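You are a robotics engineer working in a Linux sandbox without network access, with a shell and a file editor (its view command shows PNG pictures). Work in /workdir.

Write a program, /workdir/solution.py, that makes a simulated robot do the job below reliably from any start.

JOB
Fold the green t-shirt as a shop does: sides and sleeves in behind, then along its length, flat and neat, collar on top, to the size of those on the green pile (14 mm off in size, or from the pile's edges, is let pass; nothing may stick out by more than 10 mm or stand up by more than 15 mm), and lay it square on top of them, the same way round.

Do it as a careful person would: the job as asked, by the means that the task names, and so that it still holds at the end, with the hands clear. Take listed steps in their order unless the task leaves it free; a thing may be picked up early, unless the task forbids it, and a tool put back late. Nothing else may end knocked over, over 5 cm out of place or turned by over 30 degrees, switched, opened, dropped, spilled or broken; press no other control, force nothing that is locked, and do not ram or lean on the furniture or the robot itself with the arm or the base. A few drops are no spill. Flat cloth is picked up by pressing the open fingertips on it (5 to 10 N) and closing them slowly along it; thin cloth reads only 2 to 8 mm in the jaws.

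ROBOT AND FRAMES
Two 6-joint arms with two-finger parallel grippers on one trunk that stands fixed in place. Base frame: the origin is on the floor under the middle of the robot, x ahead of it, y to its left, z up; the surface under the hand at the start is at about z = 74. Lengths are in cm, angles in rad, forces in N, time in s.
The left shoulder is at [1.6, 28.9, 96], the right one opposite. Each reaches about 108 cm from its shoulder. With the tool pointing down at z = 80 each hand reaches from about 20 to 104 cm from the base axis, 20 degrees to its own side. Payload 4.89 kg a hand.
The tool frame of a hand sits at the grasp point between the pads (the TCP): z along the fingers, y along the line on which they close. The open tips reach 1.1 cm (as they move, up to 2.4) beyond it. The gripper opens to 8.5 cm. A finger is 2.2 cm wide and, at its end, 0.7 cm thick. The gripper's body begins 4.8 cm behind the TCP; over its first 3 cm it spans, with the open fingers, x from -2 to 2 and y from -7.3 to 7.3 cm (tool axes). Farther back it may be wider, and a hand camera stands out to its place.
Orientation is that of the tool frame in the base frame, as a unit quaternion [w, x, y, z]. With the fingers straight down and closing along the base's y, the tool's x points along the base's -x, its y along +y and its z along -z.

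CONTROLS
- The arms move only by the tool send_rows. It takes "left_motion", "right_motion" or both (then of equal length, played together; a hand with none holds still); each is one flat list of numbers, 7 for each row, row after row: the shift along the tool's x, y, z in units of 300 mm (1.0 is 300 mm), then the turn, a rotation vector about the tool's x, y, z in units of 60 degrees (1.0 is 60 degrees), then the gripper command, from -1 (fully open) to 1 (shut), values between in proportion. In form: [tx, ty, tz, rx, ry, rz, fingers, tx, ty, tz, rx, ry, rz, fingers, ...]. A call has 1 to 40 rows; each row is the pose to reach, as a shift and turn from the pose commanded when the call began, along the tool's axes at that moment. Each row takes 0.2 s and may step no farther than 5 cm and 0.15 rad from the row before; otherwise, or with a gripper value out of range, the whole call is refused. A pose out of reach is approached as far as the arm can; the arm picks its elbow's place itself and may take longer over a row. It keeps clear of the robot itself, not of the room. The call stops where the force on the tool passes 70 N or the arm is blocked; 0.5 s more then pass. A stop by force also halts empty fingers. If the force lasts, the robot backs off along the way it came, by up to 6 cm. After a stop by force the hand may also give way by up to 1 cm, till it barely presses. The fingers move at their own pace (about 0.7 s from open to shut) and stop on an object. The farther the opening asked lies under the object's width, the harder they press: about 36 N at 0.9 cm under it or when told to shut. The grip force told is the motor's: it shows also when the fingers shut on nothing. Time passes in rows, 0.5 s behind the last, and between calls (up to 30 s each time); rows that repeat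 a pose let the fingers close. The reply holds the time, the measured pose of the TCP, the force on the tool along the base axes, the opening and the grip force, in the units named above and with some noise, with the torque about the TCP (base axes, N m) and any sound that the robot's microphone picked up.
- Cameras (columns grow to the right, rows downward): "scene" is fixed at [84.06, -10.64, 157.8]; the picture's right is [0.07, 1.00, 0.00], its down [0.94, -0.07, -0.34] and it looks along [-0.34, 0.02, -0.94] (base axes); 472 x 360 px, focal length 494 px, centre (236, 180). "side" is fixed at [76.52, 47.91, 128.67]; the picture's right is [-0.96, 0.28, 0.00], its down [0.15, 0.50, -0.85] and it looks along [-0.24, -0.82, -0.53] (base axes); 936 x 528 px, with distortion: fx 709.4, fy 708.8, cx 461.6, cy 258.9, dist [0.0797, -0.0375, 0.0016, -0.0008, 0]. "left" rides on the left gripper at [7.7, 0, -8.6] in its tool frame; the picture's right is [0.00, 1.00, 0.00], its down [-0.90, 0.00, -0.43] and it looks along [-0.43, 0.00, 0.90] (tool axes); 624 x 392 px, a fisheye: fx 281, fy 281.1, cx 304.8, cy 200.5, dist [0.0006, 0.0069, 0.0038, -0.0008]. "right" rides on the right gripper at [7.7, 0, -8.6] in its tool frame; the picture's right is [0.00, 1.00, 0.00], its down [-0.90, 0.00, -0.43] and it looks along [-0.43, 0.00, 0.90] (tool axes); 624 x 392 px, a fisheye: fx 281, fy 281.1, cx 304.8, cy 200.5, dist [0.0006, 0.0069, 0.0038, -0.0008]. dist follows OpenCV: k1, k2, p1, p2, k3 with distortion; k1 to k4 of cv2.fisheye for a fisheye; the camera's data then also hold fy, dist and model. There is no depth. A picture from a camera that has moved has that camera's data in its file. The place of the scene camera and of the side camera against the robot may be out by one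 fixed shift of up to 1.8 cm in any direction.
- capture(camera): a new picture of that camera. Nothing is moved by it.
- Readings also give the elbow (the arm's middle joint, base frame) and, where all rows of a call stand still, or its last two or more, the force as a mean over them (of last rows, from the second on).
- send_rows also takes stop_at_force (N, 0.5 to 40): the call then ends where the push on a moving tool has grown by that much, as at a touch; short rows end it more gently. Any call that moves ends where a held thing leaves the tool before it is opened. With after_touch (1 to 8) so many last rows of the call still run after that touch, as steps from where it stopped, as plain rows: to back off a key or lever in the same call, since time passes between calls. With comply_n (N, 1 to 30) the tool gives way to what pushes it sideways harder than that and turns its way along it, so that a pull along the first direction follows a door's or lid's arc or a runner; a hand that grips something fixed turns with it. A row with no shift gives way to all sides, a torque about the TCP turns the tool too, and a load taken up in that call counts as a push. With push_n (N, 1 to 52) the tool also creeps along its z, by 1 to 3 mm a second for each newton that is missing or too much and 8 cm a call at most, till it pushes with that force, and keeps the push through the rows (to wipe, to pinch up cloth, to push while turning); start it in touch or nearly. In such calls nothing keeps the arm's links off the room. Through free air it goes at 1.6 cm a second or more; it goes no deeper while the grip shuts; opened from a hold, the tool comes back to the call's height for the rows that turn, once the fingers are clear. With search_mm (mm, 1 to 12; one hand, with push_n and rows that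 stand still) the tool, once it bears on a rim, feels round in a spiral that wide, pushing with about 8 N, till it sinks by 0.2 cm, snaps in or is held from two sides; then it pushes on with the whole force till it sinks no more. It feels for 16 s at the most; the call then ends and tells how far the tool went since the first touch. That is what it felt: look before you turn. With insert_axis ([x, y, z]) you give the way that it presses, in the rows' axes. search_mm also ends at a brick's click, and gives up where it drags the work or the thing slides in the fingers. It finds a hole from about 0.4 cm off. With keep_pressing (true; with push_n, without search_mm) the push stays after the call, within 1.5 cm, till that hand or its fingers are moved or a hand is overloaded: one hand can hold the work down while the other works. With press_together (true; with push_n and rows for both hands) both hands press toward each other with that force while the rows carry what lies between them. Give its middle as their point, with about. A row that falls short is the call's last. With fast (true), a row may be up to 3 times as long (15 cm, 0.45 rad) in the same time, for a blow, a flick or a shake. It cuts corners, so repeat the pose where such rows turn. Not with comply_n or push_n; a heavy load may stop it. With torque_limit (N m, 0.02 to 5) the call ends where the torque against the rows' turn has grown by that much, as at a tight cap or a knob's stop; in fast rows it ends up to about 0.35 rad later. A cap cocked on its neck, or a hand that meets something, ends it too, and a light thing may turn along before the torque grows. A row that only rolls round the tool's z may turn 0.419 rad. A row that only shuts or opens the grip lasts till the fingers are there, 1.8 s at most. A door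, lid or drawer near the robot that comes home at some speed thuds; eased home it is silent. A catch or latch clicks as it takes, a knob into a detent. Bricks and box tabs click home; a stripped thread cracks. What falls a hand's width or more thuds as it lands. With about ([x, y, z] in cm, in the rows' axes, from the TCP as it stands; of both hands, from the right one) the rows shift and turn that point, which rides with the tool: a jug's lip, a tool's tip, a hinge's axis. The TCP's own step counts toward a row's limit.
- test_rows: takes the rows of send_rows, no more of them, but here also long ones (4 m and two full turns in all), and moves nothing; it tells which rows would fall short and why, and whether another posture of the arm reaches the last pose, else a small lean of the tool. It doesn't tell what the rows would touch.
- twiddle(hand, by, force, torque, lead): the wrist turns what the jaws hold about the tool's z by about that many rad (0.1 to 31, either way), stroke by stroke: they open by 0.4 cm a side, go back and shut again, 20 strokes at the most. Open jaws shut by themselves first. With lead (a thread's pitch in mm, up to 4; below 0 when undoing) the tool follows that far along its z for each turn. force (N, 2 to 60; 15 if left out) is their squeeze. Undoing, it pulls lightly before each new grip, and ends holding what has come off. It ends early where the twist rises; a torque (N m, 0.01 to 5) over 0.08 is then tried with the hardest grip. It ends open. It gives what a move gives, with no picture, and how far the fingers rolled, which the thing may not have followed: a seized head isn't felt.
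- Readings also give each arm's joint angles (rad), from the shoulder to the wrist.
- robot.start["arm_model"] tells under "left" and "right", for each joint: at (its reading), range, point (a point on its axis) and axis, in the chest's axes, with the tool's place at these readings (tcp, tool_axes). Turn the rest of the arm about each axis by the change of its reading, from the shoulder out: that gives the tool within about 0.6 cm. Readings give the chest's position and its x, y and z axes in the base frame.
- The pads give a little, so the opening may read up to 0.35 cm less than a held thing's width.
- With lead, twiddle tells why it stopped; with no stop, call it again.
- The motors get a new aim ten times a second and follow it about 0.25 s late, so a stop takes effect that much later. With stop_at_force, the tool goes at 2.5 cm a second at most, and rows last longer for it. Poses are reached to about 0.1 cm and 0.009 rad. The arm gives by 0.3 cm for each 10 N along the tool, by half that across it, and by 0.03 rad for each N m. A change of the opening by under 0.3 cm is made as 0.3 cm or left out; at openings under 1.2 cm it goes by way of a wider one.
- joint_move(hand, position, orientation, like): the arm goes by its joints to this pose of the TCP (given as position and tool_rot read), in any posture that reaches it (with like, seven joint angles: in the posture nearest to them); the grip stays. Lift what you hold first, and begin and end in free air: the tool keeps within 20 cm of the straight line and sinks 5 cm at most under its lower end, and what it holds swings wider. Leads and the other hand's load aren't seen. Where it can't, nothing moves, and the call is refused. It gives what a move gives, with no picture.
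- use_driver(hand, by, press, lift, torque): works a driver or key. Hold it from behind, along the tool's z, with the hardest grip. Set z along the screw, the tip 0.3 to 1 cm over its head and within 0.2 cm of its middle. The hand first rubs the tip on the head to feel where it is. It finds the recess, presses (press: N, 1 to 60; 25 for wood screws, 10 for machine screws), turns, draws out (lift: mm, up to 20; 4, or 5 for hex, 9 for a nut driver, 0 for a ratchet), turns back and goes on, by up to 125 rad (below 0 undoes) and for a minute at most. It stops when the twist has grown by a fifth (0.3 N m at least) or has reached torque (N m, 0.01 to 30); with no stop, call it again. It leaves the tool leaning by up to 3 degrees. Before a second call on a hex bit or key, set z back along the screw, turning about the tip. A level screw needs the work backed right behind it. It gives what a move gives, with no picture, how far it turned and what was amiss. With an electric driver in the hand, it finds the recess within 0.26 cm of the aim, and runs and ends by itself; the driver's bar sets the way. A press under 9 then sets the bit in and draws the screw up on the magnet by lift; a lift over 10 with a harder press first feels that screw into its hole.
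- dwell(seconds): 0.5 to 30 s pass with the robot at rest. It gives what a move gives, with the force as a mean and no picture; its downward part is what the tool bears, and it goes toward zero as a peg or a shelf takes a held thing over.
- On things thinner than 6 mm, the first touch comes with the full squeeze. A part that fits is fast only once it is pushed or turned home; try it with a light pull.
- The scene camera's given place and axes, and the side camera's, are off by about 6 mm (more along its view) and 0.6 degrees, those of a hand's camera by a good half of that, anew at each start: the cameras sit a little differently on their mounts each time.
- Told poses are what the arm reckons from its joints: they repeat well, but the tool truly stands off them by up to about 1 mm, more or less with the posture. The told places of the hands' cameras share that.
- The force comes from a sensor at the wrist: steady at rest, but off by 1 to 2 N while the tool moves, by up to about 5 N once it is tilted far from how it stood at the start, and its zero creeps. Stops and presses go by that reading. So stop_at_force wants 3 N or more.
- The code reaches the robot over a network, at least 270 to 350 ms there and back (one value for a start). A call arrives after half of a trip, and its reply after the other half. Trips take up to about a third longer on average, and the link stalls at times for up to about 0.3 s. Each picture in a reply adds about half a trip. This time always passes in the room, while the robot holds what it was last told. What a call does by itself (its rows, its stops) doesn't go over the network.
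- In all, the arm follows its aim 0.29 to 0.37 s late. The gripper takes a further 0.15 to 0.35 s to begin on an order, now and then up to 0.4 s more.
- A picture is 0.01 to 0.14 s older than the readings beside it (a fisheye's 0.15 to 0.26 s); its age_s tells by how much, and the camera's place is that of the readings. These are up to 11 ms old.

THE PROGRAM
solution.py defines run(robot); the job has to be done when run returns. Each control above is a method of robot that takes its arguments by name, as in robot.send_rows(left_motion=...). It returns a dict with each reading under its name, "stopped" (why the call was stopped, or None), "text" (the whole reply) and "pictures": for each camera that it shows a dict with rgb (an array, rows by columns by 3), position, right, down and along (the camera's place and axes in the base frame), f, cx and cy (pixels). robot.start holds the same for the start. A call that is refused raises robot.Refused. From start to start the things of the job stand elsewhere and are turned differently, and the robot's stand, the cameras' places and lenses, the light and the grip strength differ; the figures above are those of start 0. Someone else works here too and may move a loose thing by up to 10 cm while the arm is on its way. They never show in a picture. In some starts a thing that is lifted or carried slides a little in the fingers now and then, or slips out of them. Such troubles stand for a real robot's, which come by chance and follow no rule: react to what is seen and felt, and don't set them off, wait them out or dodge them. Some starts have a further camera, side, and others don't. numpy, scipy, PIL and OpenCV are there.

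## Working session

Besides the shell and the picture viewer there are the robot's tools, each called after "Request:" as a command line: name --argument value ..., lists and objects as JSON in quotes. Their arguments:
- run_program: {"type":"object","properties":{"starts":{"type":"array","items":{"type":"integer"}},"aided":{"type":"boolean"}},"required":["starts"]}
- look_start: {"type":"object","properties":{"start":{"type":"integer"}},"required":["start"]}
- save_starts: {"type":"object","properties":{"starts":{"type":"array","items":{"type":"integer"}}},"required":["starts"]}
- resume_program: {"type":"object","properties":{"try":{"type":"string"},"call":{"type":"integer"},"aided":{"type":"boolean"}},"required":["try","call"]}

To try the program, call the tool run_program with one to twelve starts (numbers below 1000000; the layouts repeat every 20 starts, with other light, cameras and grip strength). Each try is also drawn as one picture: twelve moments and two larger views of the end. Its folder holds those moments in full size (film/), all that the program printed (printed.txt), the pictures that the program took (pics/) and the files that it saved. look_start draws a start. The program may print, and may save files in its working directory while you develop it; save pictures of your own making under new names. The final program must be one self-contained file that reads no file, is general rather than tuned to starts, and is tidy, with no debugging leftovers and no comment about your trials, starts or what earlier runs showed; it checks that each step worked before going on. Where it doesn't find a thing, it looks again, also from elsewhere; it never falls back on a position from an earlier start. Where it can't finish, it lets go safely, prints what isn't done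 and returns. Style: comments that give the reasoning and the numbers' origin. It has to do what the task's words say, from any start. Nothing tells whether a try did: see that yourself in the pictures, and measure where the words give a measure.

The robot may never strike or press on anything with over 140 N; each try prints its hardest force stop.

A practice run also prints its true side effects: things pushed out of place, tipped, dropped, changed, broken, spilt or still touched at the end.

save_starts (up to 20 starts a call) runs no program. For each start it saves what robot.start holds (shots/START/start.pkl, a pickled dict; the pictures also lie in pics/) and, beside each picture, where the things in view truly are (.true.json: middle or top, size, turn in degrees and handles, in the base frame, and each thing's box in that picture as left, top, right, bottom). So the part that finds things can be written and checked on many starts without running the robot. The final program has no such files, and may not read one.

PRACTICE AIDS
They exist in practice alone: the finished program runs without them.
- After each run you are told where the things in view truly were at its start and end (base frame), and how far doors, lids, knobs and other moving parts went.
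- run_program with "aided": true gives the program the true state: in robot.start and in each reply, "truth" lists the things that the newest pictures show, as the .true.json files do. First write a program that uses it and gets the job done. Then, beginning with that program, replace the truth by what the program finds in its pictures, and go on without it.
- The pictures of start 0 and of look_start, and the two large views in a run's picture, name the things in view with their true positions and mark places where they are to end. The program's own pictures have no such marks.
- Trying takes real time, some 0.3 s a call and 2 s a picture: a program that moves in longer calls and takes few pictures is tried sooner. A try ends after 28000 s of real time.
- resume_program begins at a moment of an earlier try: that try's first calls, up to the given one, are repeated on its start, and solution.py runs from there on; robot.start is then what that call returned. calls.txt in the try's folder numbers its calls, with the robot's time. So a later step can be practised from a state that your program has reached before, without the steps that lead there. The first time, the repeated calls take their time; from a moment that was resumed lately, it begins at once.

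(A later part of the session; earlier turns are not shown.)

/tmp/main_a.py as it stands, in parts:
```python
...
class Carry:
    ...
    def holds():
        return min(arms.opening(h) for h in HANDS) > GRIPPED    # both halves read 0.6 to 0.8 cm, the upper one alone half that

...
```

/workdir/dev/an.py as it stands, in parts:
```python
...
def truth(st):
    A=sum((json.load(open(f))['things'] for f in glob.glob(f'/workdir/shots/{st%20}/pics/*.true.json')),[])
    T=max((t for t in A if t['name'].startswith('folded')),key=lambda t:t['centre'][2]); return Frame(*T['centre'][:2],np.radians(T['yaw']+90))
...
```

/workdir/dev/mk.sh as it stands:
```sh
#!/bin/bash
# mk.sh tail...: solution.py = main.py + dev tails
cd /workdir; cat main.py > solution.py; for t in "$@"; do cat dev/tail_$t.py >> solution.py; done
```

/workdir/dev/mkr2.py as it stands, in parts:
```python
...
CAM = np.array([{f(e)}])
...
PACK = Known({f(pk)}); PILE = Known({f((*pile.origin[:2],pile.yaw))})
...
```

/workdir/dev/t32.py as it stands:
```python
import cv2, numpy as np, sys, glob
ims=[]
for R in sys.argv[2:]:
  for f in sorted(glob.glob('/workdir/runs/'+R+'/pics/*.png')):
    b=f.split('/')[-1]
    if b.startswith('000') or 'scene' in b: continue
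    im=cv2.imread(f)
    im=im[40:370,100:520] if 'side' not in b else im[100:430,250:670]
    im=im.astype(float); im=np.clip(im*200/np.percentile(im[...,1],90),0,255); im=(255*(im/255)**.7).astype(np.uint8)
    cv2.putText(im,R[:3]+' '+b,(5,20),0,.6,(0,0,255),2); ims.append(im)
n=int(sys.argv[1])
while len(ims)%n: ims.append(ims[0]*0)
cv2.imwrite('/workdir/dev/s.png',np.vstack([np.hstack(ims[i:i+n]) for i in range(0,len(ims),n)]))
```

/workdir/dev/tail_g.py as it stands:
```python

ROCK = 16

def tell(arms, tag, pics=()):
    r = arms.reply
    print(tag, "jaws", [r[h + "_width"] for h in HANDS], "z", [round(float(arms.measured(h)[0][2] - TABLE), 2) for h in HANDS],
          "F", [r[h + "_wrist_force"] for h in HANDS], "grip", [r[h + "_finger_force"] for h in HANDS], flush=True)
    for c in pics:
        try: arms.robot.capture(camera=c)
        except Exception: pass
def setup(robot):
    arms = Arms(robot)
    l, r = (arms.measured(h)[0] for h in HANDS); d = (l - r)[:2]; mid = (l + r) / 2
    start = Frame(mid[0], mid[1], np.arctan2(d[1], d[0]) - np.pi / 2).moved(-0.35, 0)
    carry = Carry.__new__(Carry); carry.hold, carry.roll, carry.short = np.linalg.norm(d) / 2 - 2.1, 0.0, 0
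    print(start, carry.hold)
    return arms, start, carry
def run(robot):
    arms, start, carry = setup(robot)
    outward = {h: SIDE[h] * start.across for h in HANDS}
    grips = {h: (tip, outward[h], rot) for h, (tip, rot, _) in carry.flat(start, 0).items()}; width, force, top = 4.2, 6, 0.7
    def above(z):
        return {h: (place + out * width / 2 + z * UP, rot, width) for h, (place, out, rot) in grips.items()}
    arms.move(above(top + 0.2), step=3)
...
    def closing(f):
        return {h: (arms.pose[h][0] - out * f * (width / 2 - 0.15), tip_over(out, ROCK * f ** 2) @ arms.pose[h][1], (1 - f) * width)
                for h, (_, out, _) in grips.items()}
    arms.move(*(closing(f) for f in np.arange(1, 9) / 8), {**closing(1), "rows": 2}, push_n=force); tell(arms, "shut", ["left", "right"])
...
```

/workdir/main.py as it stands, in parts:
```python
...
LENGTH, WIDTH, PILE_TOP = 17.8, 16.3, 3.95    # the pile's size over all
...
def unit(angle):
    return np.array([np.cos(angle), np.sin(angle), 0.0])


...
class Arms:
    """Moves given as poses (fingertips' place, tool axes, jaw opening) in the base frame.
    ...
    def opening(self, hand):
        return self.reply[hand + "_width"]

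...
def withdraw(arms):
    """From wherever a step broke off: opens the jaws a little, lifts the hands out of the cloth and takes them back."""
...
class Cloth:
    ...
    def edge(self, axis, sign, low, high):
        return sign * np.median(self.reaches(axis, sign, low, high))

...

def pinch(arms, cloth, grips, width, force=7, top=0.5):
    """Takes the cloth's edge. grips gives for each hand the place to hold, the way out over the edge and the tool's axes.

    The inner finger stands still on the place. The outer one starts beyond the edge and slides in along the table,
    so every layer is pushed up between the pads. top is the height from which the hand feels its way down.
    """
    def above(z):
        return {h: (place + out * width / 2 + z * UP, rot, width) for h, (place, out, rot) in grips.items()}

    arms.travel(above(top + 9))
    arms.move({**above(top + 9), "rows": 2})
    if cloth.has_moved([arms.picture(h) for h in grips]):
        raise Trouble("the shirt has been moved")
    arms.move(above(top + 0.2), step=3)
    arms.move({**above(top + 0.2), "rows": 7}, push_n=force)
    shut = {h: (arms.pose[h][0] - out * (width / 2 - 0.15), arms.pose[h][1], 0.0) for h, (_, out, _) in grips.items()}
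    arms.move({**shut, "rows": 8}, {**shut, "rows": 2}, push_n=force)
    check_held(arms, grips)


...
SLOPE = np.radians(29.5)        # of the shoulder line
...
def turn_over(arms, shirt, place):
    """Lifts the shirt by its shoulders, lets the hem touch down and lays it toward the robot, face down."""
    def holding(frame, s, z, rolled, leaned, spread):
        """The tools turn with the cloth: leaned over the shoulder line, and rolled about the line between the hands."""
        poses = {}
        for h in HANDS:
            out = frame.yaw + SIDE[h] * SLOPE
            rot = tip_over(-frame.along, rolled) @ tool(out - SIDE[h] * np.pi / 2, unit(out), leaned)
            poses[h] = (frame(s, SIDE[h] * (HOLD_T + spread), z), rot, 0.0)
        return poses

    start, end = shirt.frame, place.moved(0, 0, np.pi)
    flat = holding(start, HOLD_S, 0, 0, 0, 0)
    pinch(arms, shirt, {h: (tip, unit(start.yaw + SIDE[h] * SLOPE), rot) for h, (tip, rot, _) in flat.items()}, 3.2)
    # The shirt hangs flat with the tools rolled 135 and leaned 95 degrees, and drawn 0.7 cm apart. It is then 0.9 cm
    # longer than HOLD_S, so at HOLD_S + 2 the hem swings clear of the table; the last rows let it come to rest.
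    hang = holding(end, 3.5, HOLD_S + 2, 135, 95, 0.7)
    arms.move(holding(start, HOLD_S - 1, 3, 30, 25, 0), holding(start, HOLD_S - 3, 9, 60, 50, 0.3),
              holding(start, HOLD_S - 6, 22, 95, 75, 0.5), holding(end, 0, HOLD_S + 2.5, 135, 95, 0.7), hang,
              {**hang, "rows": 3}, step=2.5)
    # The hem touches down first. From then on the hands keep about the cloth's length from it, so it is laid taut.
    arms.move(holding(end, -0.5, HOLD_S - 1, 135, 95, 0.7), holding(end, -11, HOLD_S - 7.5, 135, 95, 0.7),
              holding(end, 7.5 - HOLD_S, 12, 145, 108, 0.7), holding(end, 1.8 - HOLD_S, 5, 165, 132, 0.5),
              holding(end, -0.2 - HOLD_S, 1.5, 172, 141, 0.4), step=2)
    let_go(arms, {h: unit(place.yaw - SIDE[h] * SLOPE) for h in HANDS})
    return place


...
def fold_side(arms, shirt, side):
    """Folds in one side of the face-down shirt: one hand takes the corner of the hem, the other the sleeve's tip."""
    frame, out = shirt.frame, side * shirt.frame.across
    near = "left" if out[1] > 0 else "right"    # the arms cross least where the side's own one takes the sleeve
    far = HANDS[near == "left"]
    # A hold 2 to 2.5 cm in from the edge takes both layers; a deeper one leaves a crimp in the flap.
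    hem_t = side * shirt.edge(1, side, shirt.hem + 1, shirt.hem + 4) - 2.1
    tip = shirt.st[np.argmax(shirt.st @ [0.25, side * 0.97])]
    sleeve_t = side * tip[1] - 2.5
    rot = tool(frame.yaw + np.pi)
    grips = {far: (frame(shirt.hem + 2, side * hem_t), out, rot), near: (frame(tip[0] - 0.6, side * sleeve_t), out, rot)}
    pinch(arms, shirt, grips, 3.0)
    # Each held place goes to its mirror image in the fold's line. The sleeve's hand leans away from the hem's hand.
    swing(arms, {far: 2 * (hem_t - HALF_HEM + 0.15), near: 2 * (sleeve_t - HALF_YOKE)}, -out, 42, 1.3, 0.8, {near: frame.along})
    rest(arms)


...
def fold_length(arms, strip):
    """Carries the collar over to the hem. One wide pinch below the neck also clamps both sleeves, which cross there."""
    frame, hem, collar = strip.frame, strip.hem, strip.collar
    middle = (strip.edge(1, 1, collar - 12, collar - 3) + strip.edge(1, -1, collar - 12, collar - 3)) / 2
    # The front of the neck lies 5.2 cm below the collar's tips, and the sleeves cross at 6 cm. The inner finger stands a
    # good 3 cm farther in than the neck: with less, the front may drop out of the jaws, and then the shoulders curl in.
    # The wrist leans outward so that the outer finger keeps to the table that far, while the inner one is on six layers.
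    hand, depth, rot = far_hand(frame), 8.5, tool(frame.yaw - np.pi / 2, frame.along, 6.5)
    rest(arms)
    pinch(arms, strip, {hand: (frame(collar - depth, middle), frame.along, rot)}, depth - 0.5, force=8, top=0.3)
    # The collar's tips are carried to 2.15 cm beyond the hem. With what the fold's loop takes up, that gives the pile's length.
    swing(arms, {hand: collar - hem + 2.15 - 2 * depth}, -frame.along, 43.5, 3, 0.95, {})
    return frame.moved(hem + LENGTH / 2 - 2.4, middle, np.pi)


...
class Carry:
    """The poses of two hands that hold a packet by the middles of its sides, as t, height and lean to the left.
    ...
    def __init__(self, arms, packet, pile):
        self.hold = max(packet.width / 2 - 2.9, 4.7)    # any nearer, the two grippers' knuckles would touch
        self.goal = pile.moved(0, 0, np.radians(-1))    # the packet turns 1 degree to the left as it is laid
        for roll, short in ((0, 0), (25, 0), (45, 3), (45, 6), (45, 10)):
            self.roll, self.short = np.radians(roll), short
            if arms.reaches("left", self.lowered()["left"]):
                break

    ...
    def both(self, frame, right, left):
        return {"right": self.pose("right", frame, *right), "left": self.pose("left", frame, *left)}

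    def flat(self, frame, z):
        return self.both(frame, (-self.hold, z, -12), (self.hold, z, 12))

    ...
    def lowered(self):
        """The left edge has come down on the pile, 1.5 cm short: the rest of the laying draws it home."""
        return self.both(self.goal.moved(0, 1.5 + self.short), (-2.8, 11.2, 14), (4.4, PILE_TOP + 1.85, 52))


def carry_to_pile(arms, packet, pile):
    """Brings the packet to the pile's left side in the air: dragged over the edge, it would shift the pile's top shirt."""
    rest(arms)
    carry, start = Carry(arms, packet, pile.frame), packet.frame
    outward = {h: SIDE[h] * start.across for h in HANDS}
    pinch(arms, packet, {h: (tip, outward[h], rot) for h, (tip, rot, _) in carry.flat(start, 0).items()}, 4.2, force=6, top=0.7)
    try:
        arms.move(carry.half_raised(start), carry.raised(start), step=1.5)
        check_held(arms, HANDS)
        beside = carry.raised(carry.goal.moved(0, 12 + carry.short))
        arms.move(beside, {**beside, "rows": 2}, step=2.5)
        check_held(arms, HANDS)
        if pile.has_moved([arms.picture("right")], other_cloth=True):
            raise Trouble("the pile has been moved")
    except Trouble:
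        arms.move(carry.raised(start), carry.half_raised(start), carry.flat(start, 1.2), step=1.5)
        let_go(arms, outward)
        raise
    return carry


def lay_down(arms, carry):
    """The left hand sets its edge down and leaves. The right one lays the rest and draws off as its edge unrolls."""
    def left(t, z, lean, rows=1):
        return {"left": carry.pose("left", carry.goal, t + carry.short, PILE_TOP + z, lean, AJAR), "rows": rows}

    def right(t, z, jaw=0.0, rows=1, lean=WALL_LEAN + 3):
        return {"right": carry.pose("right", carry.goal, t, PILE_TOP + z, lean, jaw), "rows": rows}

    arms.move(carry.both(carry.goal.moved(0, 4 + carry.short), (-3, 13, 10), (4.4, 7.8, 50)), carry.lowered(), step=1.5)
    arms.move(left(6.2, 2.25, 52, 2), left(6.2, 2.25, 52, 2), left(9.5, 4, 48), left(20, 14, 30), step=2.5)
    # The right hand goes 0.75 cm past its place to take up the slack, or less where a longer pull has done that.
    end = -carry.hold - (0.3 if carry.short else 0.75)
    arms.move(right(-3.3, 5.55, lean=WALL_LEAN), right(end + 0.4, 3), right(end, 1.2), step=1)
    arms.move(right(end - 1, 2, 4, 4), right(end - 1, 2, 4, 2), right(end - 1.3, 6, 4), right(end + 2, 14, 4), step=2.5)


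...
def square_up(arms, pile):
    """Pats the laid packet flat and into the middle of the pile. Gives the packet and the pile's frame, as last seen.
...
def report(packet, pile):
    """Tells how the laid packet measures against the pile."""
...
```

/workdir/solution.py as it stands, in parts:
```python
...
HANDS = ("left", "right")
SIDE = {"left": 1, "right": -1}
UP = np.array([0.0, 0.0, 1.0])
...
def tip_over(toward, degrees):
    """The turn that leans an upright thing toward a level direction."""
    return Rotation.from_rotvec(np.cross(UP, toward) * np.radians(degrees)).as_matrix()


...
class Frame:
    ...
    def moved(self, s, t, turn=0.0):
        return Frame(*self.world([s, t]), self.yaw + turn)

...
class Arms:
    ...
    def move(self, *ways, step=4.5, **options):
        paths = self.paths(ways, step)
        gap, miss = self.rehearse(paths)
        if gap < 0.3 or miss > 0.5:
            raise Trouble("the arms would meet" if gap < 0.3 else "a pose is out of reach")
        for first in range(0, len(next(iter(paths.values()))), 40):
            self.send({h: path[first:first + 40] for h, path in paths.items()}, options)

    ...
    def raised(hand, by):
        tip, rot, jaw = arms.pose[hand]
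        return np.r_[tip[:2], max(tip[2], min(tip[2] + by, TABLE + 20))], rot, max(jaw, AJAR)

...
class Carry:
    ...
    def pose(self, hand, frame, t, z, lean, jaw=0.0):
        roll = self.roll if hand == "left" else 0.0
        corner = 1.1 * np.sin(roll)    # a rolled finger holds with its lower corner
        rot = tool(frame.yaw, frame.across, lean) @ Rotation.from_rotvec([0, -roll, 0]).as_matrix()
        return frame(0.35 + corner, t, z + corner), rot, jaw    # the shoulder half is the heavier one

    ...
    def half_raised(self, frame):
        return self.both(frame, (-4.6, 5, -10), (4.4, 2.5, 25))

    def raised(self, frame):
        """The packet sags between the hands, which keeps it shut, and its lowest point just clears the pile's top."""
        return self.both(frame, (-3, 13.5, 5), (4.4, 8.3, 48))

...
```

View /workdir/dev/s.png

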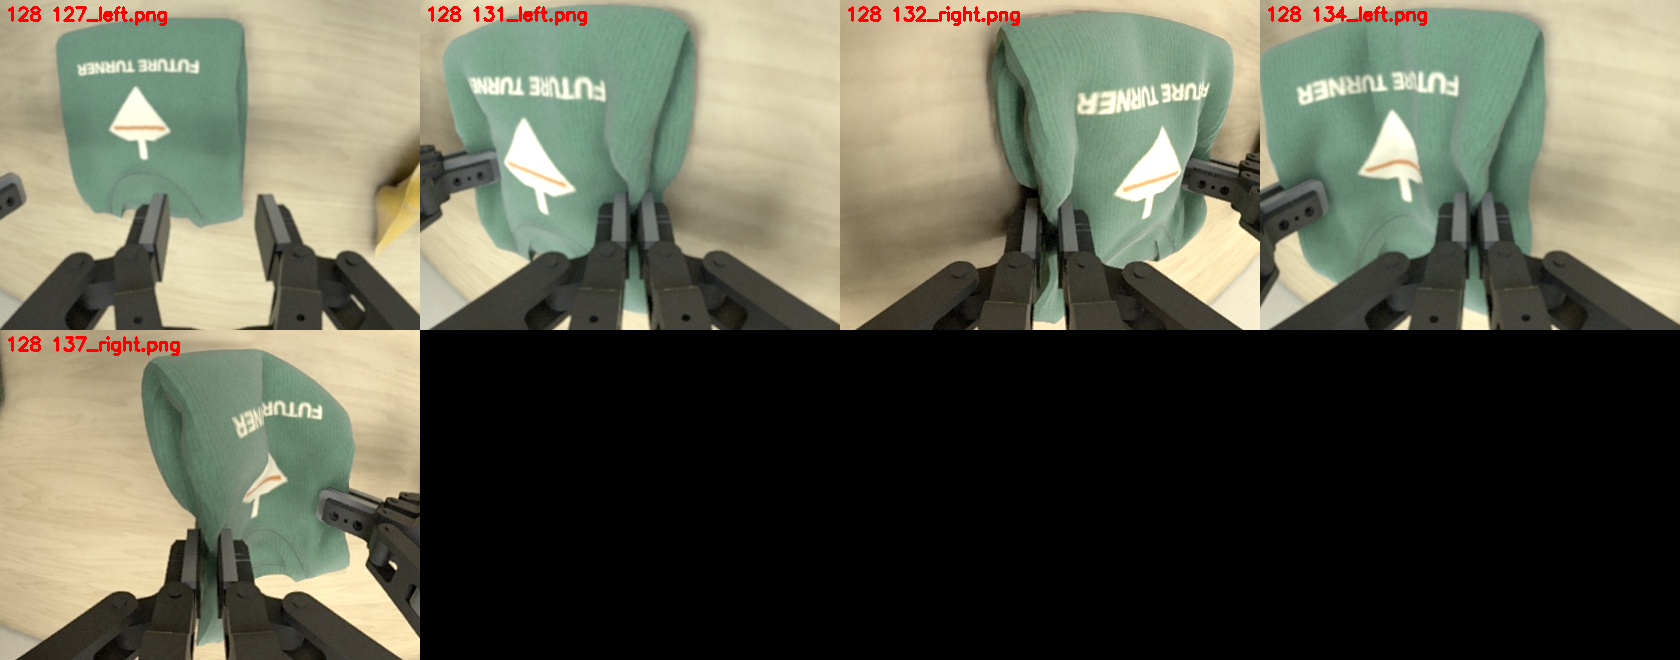

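```bash
cd /workdir
python3 - <<'E'
s=open('dev/tail_g.py').read()
a=s.index("def run(robot)")
s=s[:a].replace("\nROCK = 16\n","")+'''def run(robot):
    arms, start, carry = setup(robot)
    outward = {h: SIDE[h] * start.across for h in HANDS}
    P = dict(rock=0, force=6, lean=(12, 12), deeper=(0, 0), wider=(0, 0), s=(0, 0), rows=8, mid=0, past=0.15); P.update(PARAMS); print(P)
    force, top = P["force"], 0.7
    grips, W = {}, {}
    for i, h in enumerate(HANDS):
        tip, rot, _ = carry.pose(h, start.moved(P["s"][i], 0), SIDE[h] * (carry.hold - P["deeper"][i]), 0, SIDE[h] * P["lean"][i])
        grips[h] = tip, outward[h], rot; W[h] = 4.2 + P["deeper"][i] + P["wider"][i]
    def above(z):
        return {h: (place + out * W[h] / 2 + z * UP, rot, W[h]) for h, (place, out, rot) in grips.items()}
    arms.move({**above(top + 9), "rows": 4})
    arms.move(above(top + 0.2), step=3)
    arms.move({**above(top + 0.2), "rows": 7}, push_n=force); tell(arms, "touch")
    def closing(f):
        return {h: (arms.pose[h][0] - out * f * (W[h] / 2 - P["past"]), tip_over(out, P["rock"] * f ** 2) @ arms.pose[h][1], (1 - f) * W[h])
                for h, (_, out, _) in grips.items()}
    arms.move(*(closing(f) for f in np.arange(1, P["rows"] + 1) / P["rows"]), {**closing(1), "rows": 2}, push_n=force); tell(arms, "shut", ["left"])
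    arms.move(carry.half_raised(start), step=1.5); tell(arms, "half", ["left"])
    arms.move(carry.raised(start), step=1.5); tell(arms, "raised", ["right"])
'''
open('dev/tail_g.py','w').write(s)
E
cat > dev/mkg.sh <<'E'
#!/bin/bash
cd /workdir; dev/mk.sh g; echo "PARAMS = dict($1)" >> solution.py; python3 -c "import solution"; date
E
chmod +x dev/mkg.sh; dev/mkg.sh "force=11"
```

```text
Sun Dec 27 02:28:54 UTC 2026
```

Request:
resume_program --try "126_start173" --call 99

```text
start 173: the program ran to its end; ended at 213 s after 9 calls; force stops 0; side effects: fair tee is still touched; picture: runs/129_start173/film.png
truly, at the start (base frame, cm): green t-shirt middle [72.9, -3.8, 74.2], its own corners (two of the hem, then the upper outer ends) [[53.3, 7.7, 74.2], [56.2, -19.1, 74.4], [83.8, -23.6, 74.3], [79.4, 17.9, 74.3]], the middle of its top edge [88.9, -2.1, 74.2], 100% lying open; folded green t-shirt middle [53.1, -33.1, 77.0], turned -86.0 degrees; folded green t-shirt middle [52.9, -32.7, 75.0], turned -89.0 degrees; duster middle [66.2, 33.0, 75.8], its own corners [[63.7, 44.2, 74.5], [65.5, 34.5, 74.1], [75.1, 24.5, 74.8], [60.1, 35.9, 74.3]], 25% lying open
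truly, at the end (base frame, cm): green t-shirt middle [63.9, 1.5, 82.2], its own corners (two of the hem, then the upper outer ends) [[71.3, 0.5, 75.8], [70.6, -1.2, 84.8], [66.2, 2.0, 77.7], [68.6, 1.6, 75.9]], the middle of its top edge [72.4, 2.2, 82.2], 19% lying open; duster middle [66.2, 33.0, 75.8], its own corners [[63.7, 44.2, 74.5], [65.5, 34.5, 74.1], [75.1, 24.5, 74.8], [60.1, 35.9, 74.3]], 25% lying open; folded green t-shirt middle [53.1, -33.1, 77.0], turned -86.0 degrees; folded green t-shirt middle [52.9, -32.7, 75.0], turned -89.0 degrees
(64.53, 2.03, 0.9 deg) 5.163591398989212
{'rock': 0, 'force': 11, 'lean': (12, 12), 'deeper': (0, 0), 'wider': (0, 0), 's': (0, 0), 'rows': 8, 'mid': 0, 'past': 0.15}
touch jaws [4.28, 4.24] z [0.33, 0.24] F [[-1.1, 1.9, 9.4], [-0.9, -2.9, 11.0]] grip [1.5, 1.6]
shut jaws [0.4, 0.76] z [0.64, 0.54] F [[0.7, 2.7, 8.8], [-0.8, -3.3, 10.4]] grip [31.3, 12.6]
half jaws [0.36, 0.68] z [2.57, 5.06] F [[0.8, 0.1, -0.9], [-0.4, -0.8, -0.3]] grip [30.4, 9.9]
raised jaws [0.36, 0.68] z [8.38, 13.5] F [[0.8, 0.6, -1.5], [-1.0, -0.1, 0.5]] grip [30.6, 10.0]
```

```bash
cd /workdir; dev/mkg.sh "deeper=(0.9,0), lean=(12,14)"
```

```text
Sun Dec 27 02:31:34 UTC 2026
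```

Request:
resume_program --try "126_start173" --call 99

```text
start 173: the program ran to its end; ended at 213 s after 9 calls; force stops 0; side effects: fair tee is still touched; picture: runs/130_start173/film.png
truly, at the start (base frame, cm): green t-shirt middle [72.9, -3.8, 74.2], its own corners (two of the hem, then the upper outer ends) [[53.3, 7.7, 74.2], [56.2, -19.1, 74.4], [83.8, -23.6, 74.3], [79.4, 17.9, 74.3]], the middle of its top edge [88.9, -2.1, 74.2], 100% lying open; folded green t-shirt middle [53.1, -33.1, 77.0], turned -86.0 degrees; folded green t-shirt middle [52.9, -32.7, 75.0], turned -89.0 degrees; duster middle [66.2, 33.0, 75.8], its own corners [[63.7, 44.2, 74.5], [65.5, 34.5, 74.1], [75.1, 24.5, 74.8], [60.1, 35.9, 74.3]], 25% lying open
truly, at the end (base frame, cm): green t-shirt middle [63.8, 2.5, 83.7], its own corners (two of the hem, then the upper outer ends) [[70.9, 5.2, 80.6], [70.5, 0.1, 85.2], [65.7, 5.7, 82.2], [67.1, -0.2, 85.1]], the middle of its top edge [72.4, 2.4, 82.5], 21% lying open; duster middle [66.2, 33.0, 75.8], its own corners [[63.7, 44.2, 74.5], [65.5, 34.5, 74.1], [75.1, 24.5, 74.8], [60.1, 35.9, 74.3]], 25% lying open; folded green t-shirt middle [53.1, -33.1, 77.0], turned -86.0 degrees; folded green t-shirt middle [52.9, -32.7, 75.0], turned -89.0 degrees
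(64.53, 2.03, 0.9 deg) 5.163591398989212
{'rock': 0, 'force': 6, 'lean': (12, 14), 'deeper': (0.9, 0), 'wider': (0, 0), 's': (0, 0), 'rows': 8, 'mid': 0, 'past': 0.15}
touch jaws [5.2, 4.16] z [0.28, 0.35] F [[1.0, 2.9, 5.1], [-1.2, -1.0, 5.4]] grip [1.6, 0.3]
shut jaws [0.72, 0.68] z [0.77, 0.64] F [[-0.4, 3.0, 5.4], [0.3, -2.3, 5.7]] grip [12.0, 12.7]
half jaws [0.72, 0.64] z [2.53, 5.02] F [[0.7, 0.1, -1.2], [-0.2, -0.4, 0.0]] grip [10.0, 12.2]
raised jaws [0.68, 0.64] z [8.31, 13.52] F [[0.8, 0.7, -1.5], [-0.6, 0.1, 0.5]] grip [9.9, 12.4]
```

```bash
cd /workdir; cp dev/main_126.py solution.py; python3 dev/t32.py 4 129_start173 130_start173
```

```text
(no output)
```

View /workdir/dev/s.png

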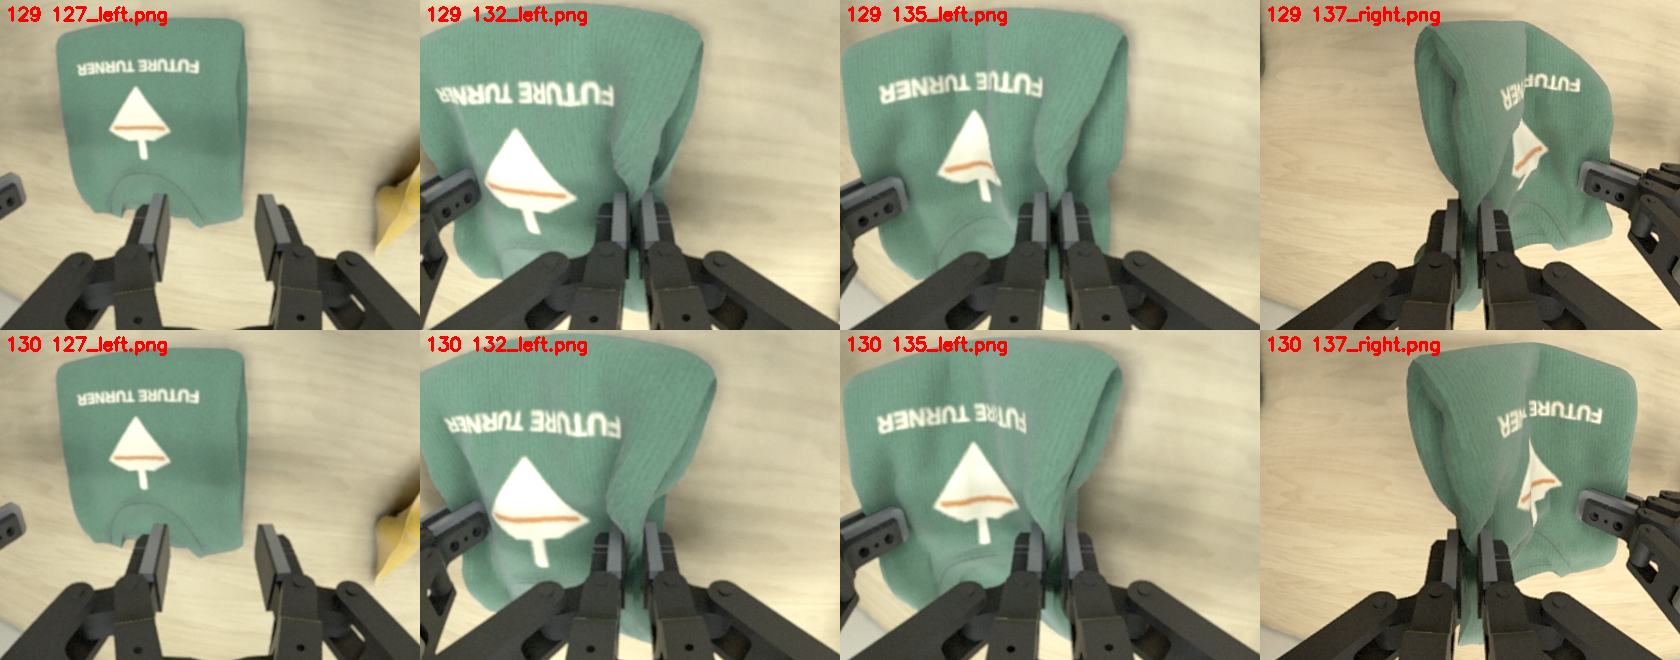

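```bash
cd /workdir
python3 - <<'E'
s=open('dev/main_126.py').read()
def rep(a,b):
    global s
    assert s.count(a)==1,(a,s.count(a)); s=s.replace(a,b)
rep('''def pinch(arms, cloth, grips, width, force=7, top=0.5):
    """Takes the cloth's edge. grips gives for each hand the place to hold, the way out over the edge and the tool's axes.

''','''def pinch(arms, cloth, grips, force=7, top=0.5):
    """Takes the cloth's edge. grips gives each hand's place to hold, way out over the edge, tool axes and jaw opening.

''')
rep("for h, (place, out, rot) in grips.items()}","for h, (place, out, rot, width) in grips.items()}")
rep("for h, (_, out, _) in grips.items()}","for h, (_, out, _, width) in grips.items()}")
rep("unit(start.yaw + SIDE[h] * SLOPE), rot) for h, (tip, rot, _) in flat.items()}, 3.2)","unit(start.yaw + SIDE[h] * SLOPE), rot, 3.2) for h, (tip, rot, _) in flat.items()})")
rep('''    grips = {far: (frame(shirt.hem + 2, side * hem_t), out, rot), near: (frame(tip[0] - 0.6, side * sleeve_t), out, rot)}
    pinch(arms, shirt, grips, 3.0)
''','''    places = {far: frame(shirt.hem + 2, side * hem_t), near: frame(tip[0] - 0.6, side * sleeve_t)}
    pinch(arms, shirt, {h: (place, out, rot, 3.0) for h, place in places.items()})
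''')
rep("frame.along, rot)}, depth - 0.5, force=8, top=0.3)","frame.along, rot, depth - 0.5)}, force=8, top=0.3)")
rep('''        self.hold = max(packet.width / 2 - 2.9, 4.7)    # any nearer, the two grippers' knuckles would touch
        self.goal = pile.moved(0, 0, np.radians(-1))    # the packet turns 1 degree to the left as it is laid
        for roll, short in ((0, 0), (25, 0), (45, 3), (45, 6), (45, 10)):
            self.roll, self.short = np.radians(roll), short
''','''        # The jaws must take 2.9 cm of the lower half, or it stays on the table. On the left that half may lie hidden
        # farther in, so this hand goes up to 0.9 cm deeper. The grippers' knuckles need 9.4 cm between the holds.
        self.hold = max(packet.width / 2 - 2.9, 4.7)
        self.deeper = min(0.9, 2 * self.hold - 9.4)
        self.goal = pile.moved(0, 0, np.radians(-1))    # the packet turns 1 degree to the left as it is laid
        for roll, short in ((0, 0), (25, 0), (45, 3), (45, 6), (45, 10)):
            self.roll, self.short = np.radians(roll), short
            self.landing = self.goal.moved(0, short - self.deeper)
''')
rep("(self.hold, z, 12))","(self.hold - self.deeper, z, 12))")
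rep("self.both(self.goal.moved(0, 1.5 + self.short),","self.both(self.landing.moved(0, 1.5),")
rep('''    pinch(arms, packet, {h: (tip, outward[h], rot) for h, (tip, rot, _) in carry.flat(start, 0).items()}, 4.2, force=6, top=0.7)
''','''    widths = {"left": 4.2 + carry.deeper, "right": 4.2}    # the outer fingers start 1.3 cm beyond the edges
    grips = {h: (tip, outward[h], rot, widths[h]) for h, (tip, rot, _) in carry.flat(start, 0).items()}
    pinch(arms, packet, grips, force=6, top=0.7)
''')
rep("carry.raised(carry.goal.moved(0, 12 + carry.short))","carry.raised(carry.goal.moved(0, 12 + carry.short))")
rep('''carry.pose("left", carry.goal, t + carry.short, PILE_TOP''','''carry.pose("left", carry.landing, t, PILE_TOP''')
rep("carry.both(carry.goal.moved(0, 4 + carry.short),","carry.both(carry.landing.moved(0, 4),")
open('main.py','w').write(s)
E
cat > dev/tail_h.py <<'E'

_ch = check_held
def check_held(arms, hands):
    print("jaws", [arms.opening(h) for h in hands]); _ch(arms, hands)
def run(robot):
    arms = Arms(robot); arms.camera_error["right"] = CAM
    global rest
    old = rest; rest = lambda arms: None
    carry = carry_to_pile(arms, PACK, PILE); rest = old
    print(carry.hold, carry.deeper, carry.roll, carry.short)
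    lay_down(arms, carry)
    try: report(*square_up(arms, PILE.frame))
    except GiveUp as e: print(e)
    withdraw(arms)
E
python3 dev/mkr2.py 126_start173 99 h && python3 -c "import solution"
cat > dev/t33.py <<'E'
import sys,pickle; sys.path.insert(0,'/workdir'); sys.path.insert(0,'/workdir/dev')
from an import *
for st in range(20):
    R=type('R',(),{})(); R.start=pickle.load(open(f'/workdir/shots/{st}/start.pkl','rb')); A=Arms(R); out=[]
    for w in (15.2,15.8,16.4):
        P=type('P',(),{})(); P.width=w; c=Carry(A,P,truth(st)); out.append((round(np.degrees(c.roll)),c.short))
    print(st,out)
E
(python3 dev/t33.py > dev/t33.txt 2>&1; python3 dev/an.py 088,106,119,126 200 10 b > dev/an_all.txt 2>&1) &
sleep 20; cat dev/t33.txt
```

```text
64.5783, 2.0586, 0.0117, 15.8458, 17.8294 captures at calls [3, 6, 9, 12, 15, 18, 19, 28, 31, 32, 41, 44, 45, 54, 58, 66, 91, 94, 98, 99, 105, 112, 137]
0 [(45, 3), (45, 3), (45, 3)]
1 [(0, 0), (0, 0), (0, 0)]
2 [(0, 0), (0, 0), (0, 0)]
3 [(0, 0), (0, 0), (0, 0)]
4 [(0, 0), (0, 0), (0, 0)]
5 [(0, 0), (0, 0), (0, 0)]
6 [(0, 0), (0, 0), (0, 0)]
7 [(0, 0), (0, 0), (0, 0)]
8 [(0, 0), (0, 0), (0, 0)]
9 [(0, 0), (0, 0), (0, 0)]
10 [(0, 0), (0, 0), (0, 0)]
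11 [(0, 0), (0, 0), (0, 0)]
12 [(0, 0), (0, 0), (0, 0)]
13 [(0, 0), (0, 0), (0, 0)]
14 [(0, 0), (0, 0), (0, 0)]
15 [(0, 0), (0, 0), (0, 0)]
16 [(0, 0), (0, 0), (0, 0)]
17 [(0, 0), (0, 0), (0, 0)]
18 [(0, 0), (0, 0), (0, 0)]
19 [(0, 0), (0, 0), (0, 0)]
```

Request:
resume_program --try "126_start173" --call 99

```text
start 173: the program ran to its end; ended at 281 s after 45 calls; force stops 0; side effects: none; picture: runs/131_start173/film.png
truly, at the start (base frame, cm): green t-shirt middle [72.9, -3.8, 74.2], its own corners (two of the hem, then the upper outer ends) [[53.3, 7.7, 74.2], [56.2, -19.1, 74.4], [83.8, -23.6, 74.3], [79.4, 17.9, 74.3]], the middle of its top edge [88.9, -2.1, 74.2], 100% lying open; folded green t-shirt middle [53.1, -33.1, 77.0], turned -86.0 degrees; folded green t-shirt middle [52.9, -32.7, 75.0], turned -89.0 degrees; duster middle [66.2, 33.0, 75.8], its own corners [[63.7, 44.2, 74.5], [65.5, 34.5, 74.1], [75.1, 24.5, 74.8], [60.1, 35.9, 74.3]], 25% lying open
truly, at the end (base frame, cm): green t-shirt middle [52.3, -33.5, 79.0], its own corners (two of the hem, then the upper outer ends) [[59.6, -29.3, 78.9], [59.4, -37.0, 78.9], [54.2, -29.1, 79.5], [55.9, -36.8, 78.7]], the middle of its top edge [61.0, -32.6, 78.2], 29% lying open; folded green t-shirt middle [53.1, -33.1, 77.0], turned -86.0 degrees; folded green t-shirt middle [52.9, -32.7, 75.0], turned -89.0 degrees; duster middle [66.2, 33.0, 75.8], its own corners [[63.7, 44.2, 74.5], [65.5, 34.5, 74.1], [75.1, 24.5, 74.8], [60.1, 35.9, 74.3]], 25% lying open
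jaws [0.72, 0.68]
jaws [0.64, 0.72]
jaws [0.64, 0.72]
5.0229 0.6457999999999995 0.0 0
The shirt measures 17.9 x 15.9 cm; its edges lie -0.4 to +0.3 cm beyond the pile's.
```

```bash
cd /workdir; cp dev/main_126.py solution.py; cut -c1-150 dev/an_all.txt; python3 dev/t32.py 4 131_start173
```

```text
100 86:17.4x15.1(15.1)d0.0 | 115:17.9x15.6(15.6)d0.4 | pile err -0.0 -0.1 -0.5 | C-0.2 F-0.1 L+0.3 R-0.5 -1 | C-0.3 F+0.1 L+1.1 R-0.7 -1
101 86:17.4x15.5(15.5)d0.1 | 115:17.6x16.1(16.3)d0.1 | pile err +0.0 +0.1 -0.0 | C-0.4 F-0.2 L+0.2 R-0.1 -0 | C-0.4 F-0.2 L+0.3 R+0.0 +0
102 88:17.3x15.3(15.5)d0.2 | 117:17.7x15.9(16.2)d0.2 | pile err -0.1 +0.1 -0.1 | C-0.3 F-0.2 L+0.2 R-0.3 +1 | C-0.4 F+0.0 L+1.0 R-0.8 +0
103 87:16.5x14.9(15.0)d0.1 | 91:16.5x14.8(15.0)d0.1 | 105:16.7x14.8(14.9)d0.5 | 117:16.7x14.8(14.9)d0.4 | 145:17.5x15.3(15.3)d0.4 | pile err -0.1 +0.1
105 87:17.3x15.3(15.3)d0.0 | 116:17.8x15.9(16.3)d0.3 | pile err -0.1 -0.1 -0.2 | C-0.4 F+0.0 L-0.1 R+0.1 +0 | C-0.5 F+0.2 L+0.3 R-0.2 -0
107 87:17.1x15.4(15.4)d0.3 | 116:17.6x15.9(16.1)d0.2 | pile err -0.1 +0.2 -0.2 | C-0.4 F-0.2 L+0.4 R-0.6 -1 | C-0.4 F-0.1 L+0.9 R-0.9 -1
109 87:16.5x15.0(15.0)d1.5 | 100:17.5x15.1(15.4)d0.9 | 112:17.5x15.1(15.5)d0.8 | 140:17.9x15.6(16.2)d0.9 | pile err -0.0 +0.0 +0.5 | C-0.3 F+0.2 L+0.1
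112 86:17.3x15.1(15.4)d0.6 | 115:17.7x15.6(16.0)d0.6 | pile err +0.0 -0.0 -0.2 | C-0.1 F-0.3 L-0.0 R-0.1 -1 | C-0.1 F-0.2 L+0.2 R-0.2 -0
114 86:17.8x15.8(15.9)d0.3 | 115:18.1x15.9(16.2)d0.2 | pile err -0.0 +0.1 -0.2 | C-0.2 F-0.2 L-0.3 R-0.1 -0 | C-0.1 F-0.0 L-0.2 R-0.1 -0
116 97:16.8x15.8(15.9)d0.1 | 110:17.1x15.9(15.9)d0.3 | 139:18.2x16.3(16.5)d0.2 | pile err +0.1 +0.0 +0.1 | C-0.2 F+0.0 L-0.5 R+0.4 +0 | C-0.1 F+0.1 L+
120 86:17.4x15.0(15.2)d0.3 | 115:17.8x15.8(16.2)d0.4 | pile err +0.0 +0.1 -0.4 | C+0.1 F-0.2 L+0.2 R-0.2 -4 | C+0.1 F-0.1 L+0.1 R-0.1 -4
122 86:17.6x15.3(15.6)d0.4 | 115:18.2x15.9(16.4)d0.0 | pile err +0.1 +0.1 -0.2 | C+0.0 F-0.2 L-0.2 R+0.5 -0 | C+0.0 F-0.0 L+0.5 R+0.0 +0
124 86:17.3x15.3(15.5)d0.2 | 115:17.7x16.0(16.2)d0.3 | pile err -0.0 +0.2 +0.2 | C-0.5 F-0.2 L-0.3 R+0.4 +0 | C-0.4 F+0.0 L-0.3 R+0.5 +0 | C-0.5 F+0.1
126 87:17.3x15.2(15.1)d0.5 | 116:17.6x15.7(15.9)d0.6 | pile err +0.1 +0.0 -0.2 | C-0.1 F-0.3 L-0.1 R-0.2 -1 | C-0.1 F-0.2 L+0.0 R-0.2 -0
128 86:17.4x15.2(15.4)d0.3 | 115:17.8x16.0(16.5)d0.2 | pile err +0.1 +0.1 +0.2 | C-0.0 F-0.3 L+0.2 R-0.0 -1 | C+0.0 F-0.3 L+0.4 R-0.0 -1
130 87:17.2x15.1(15.3)d0.4 | 116:17.6x15.7(16.1)d0.3 | pile err +0.0 -0.0 -0.1 | C-0.2 F-0.3 L-0.2 R-0.3 +0 | C-0.3 F-0.1 L-0.2 R-0.3 +1
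131 97:15.9x15.1(15.3)d0.0 | 101:15.9x15.1(15.3)d0.0 | 115:16.2x15.3(15.3)d0.8 | 130:17.2x15.3(15.4)d0.5 | 158:17.7x15.8(16.0)d0.2 | pile err -0.0 +0.
133 88:17.2x15.0(15.0)d0.7 | 103:17.1x15.0(15.1)d0.6 | 131:17.7x15.3(15.7)d0.6 | pile err +0.1 +0.0 -0.2 | C-0.2 F-0.1 L-0.2 R-0.3 -0 | C-0.3 F+0.0 L-
135 86:17.3x14.6(15.0)d0.7 | 102:17.3x14.7(15.1)d0.7 | 130:17.8x15.0(15.7)d0.5 | pile err -0.1 +0.1 +0.3 | C-0.4 F+0.0 L+0.0 R-0.5 +1 | C-0.5 F+0.2 L+
137 87:17.4x15.3(15.5)d0.3 | 116:17.6x15.7(16.2)d0.4 | pile err +0.0 +0.1 +0.2 | C-0.5 F-0.1 L+0.1 R-0.1 +1 | C-0.5 F-0.0 L+0.2 R-0.1 +1
138 87:17.4x15.1(15.1)d0.4 | 116:17.8x15.7(16.0)d0.5 | pile err +0.1 -0.0 +0.6 | C+0.1 F-0.4 L-0.1 R-0.0 +2 | C+0.0 F-0.3 L+0.1 R-0.2 +2
139 88:17.3x15.0(15.1)d0.6 | 117:17.8x15.7(16.0)d0.6 | pile err -0.1 +0.0 -0.3 | C-0.2 F-0.1 L-0.2 R-0.3 -0 | C-0.2 F+0.1 L-0.3 R-0.2 -0
140 87:15.9x15.0(15.0)d0.9 | 90:15.9x15.0(15.0)d1.0 | 105:17.3x15.0(15.0)d0.9 | 133:17.8x15.5(15.6)d0.8 | pile err -0.1 +0.1 -0.5 | C-0.0 F+0.1 L+0.2 
141 87:17.5x15.0(15.1)d0.4 | 116:18.0x15.6(15.9)d0.1 | pile err -0.1 +0.1 -0.1 | C-0.3 F+0.1 L+0.3 R-0.4 -1 | C-0.2 F+0.3 L+0.4 R-0.3 -2
143 86:17.3x15.0(15.2)d0.8 | 102:17.1x15.0(15.3)d0.9 | 130:17.7x15.5(15.9)d0.8 | pile err -0.0 +0.0 +0.4 | C-0.2 F+0.1 L-0.3 R+0.1 -1 | C-0.3 F+0.3 L-
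145 86:17.2x15.1(15.1)d0.6 | 115:17.6x15.7(16.0)d0.4 | pile err -0.1 -0.0 -0.1 | C-0.3 F-0.0 L+0.2 R-0.2 -1 | C-0.4 F+0.1 L+0.4 R-0.2 -1 | C-0.4 F+0.1
147 86:17.4x15.1(15.2)d0.5 | 115:18.1x15.6(15.8)d0.6 | pile err +0.1 +0.1 +0.0 | C-0.0 F-0.0 L-0.1 R-0.2 -1 | C-0.0 F+0.2 L+0.3 R-0.4 -1
149 86:17.3x15.3(15.3)d0.1 | 117:17.7x15.7(16.1)d0.1 | pile err +0.0 +0.2 +0.6 | C-0.2 F-0.3 L+0.1 R-0.1 -0 | C-0.3 F-0.2 L+0.2 R-0.0 +0
151 86:17.3x14.9(15.0)d0.3 | 115:18.1x15.4(15.7)d0.3 | pile err -0.1 +0.1 +0.6 | C-0.4 F+0.2 L-0.2 R-0.2 +0 | C-0.4 F+0.3 L-0.1 R-0.2 -0
152 87:16.1x14.7(14.7)d0.2 | 90:16.0x14.7(14.7)d0.2 | 105:17.2x14.8(14.8)d0.3 | 134:17.6x15.4(15.6)d0.1 | pile err +0.0 +0.0 -0.2 | C-0.4 F+0.1 L-0.5 
154 87:17.1x15.4(15.4)d0.4 | 116:17.5x15.9(16.1)d0.4 | pile err -0.1 +0.0 -0.1 | C-0.3 F-0.4 L-0.4 R+0.0 +1 | C-0.4 F-0.4 L-0.1 R+0.2 +1
156 86:17.5x15.5(15.5)d0.4 | 115:17.8x15.9(15.9)d0.3 | pile err -0.1 +0.1 +0.1 | C-0.3 F-0.2 L-0.1 R-0.2 -1 | C-0.3 F-0.1 L+0.3 R-0.4 -1
157 87:17.4x15.2(15.3)d0.0 | 117:18.4x15.8(16.0)d0.4 | pile err +0.1 +0.0 +0.3 | C+0.1 F+0.1 L-0.2 R-0.3 -0 | C+0.2 F+0.2 L+0.0 R-0.5 -0
159 87:17.5x15.0(14.9)d0.5 | 116:18.0x15.5(15.7)d0.3 | pile err +0.1 +0.1 -0.3 | C-0.0 F+0.0 L-0.4 R+0.2 -2 | C-0.0 F+0.2 L-0.3 R+0.3 -2
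160 86:17.1x14.9(15.2)d0.2 | 117:17.7x15.4(16.0)d0.2 | pile err -0.1 -0.0 -0.5 | C+0.0 F-0.3 L-0.2 R-0.2 -3 | C+0.1 F-0.1 L-0.1 R-0.2 -3
162 86:17.5x15.2(15.2)d0.1 | 116:18.3x15.7(15.7)d0.1 | pile err +0.1 +0.1 -0.2 | C+0.1 F-0.1 L-0.3 R-0.2 +0 | C+0.2 F+0.1 L-0.2 R-0.2 -1
163 87:17.7x15.2(15.2)d0.0 | 116:18.4x15.7(15.8)d0.4 | pile err +0.1 +0.0 +0.5 | C+0.3 F-0.0 L-0.6 R+0.0 -1 | C-0.1 F+0.5 L-0.2 R-0.3 -1
164 98:16.9x15.3(15.5)d1.2 | 113:17.3x15.4(15.3)d0.1 | 141:17.7x15.9(15.9)d0.1 | pile err +0.2 -0.0 -0.1 | C-0.2 F-0.2 L-0.1 R-0.1 -1 | C-0.1 F-0.1 L+
166 86:17.4x15.4(15.3)d0.4 | 115:18.1x15.8(15.8)d0.2 | pile err +0.0 +0.0 -0.2 | C-0.1 F+0.1 L-0.6 R+0.4 -2 | C-0.2 F+0.3 L-0.6 R+0.3 -2
168 87:17.7x15.6(15.5)d0.6 | 116:18.3x15.9(16.0)d0.3 | pile err +0.0 +0.0 +0.0 | C+0.0 F-0.0 L-0.1 R-0.4 -1 | C+0.0 F+0.3 L+0.4 R-0.8 -1
170 86:17.6x15.0(15.2)d0.2 | 115:18.2x15.5(15.9)d0.5 | pile err +0.0 +0.1 -0.1 | C-0.0 F+0.2 L-0.6 R+0.1 -1 | C-0.1 F+0.3 L-0.6 R+0.2 -2
172 87:17.5x15.3(15.5)d0.3 | 116:17.7x15.7(15.9)d0.4 | 120:17.7x16.3(16.2)d0.0 | C+0.0 F-0.4 L-0.1 R-0.1 -1 | C+0.0 F-0.2 L+0.0 R-0.1 -1
173 87:17.5x15.4(15.5)d0.0 | 116:17.8x15.8(16.2)d0.0 | pile err +0.1 +0.0 -0.1 | C-0.4 F-0.1 L+1.5 R+1.6 +4 | C-0.4 F+0.1 L+1.3 R+1.7 +3
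175 87:17.6x15.9(15.8)d0.2 | 117:17.7x16.0(16.1)d0.4 | pile err -0.1 +0.1 +0.2 | C-0.3 F-0.1 L-0.6 R+0.2 -0 | C-0.6 F+0.3 L+0.2 R-0.5 +0
178 86:17.3x15.1(15.3)d0.5 | 116:17.9x15.7(16.0)d0.5 | pile err +0.1 -0.0 +0.6 | C-0.0 F-0.3 L-0.2 R+0.0 +1 | C+0.0 F-0.2 L-0.2 R+0.0 +0
180 86:17.4x14.9(14.9)d0.4 | 117:17.6x15.5(15.9)d0.4 | pile err +0.0 +0.0 -0.3 | C-0.3 F-0.1 L+0.1 R+0.0 -1 | C-0.4 F-0.1 L+0.2 R+0.1 -1
```

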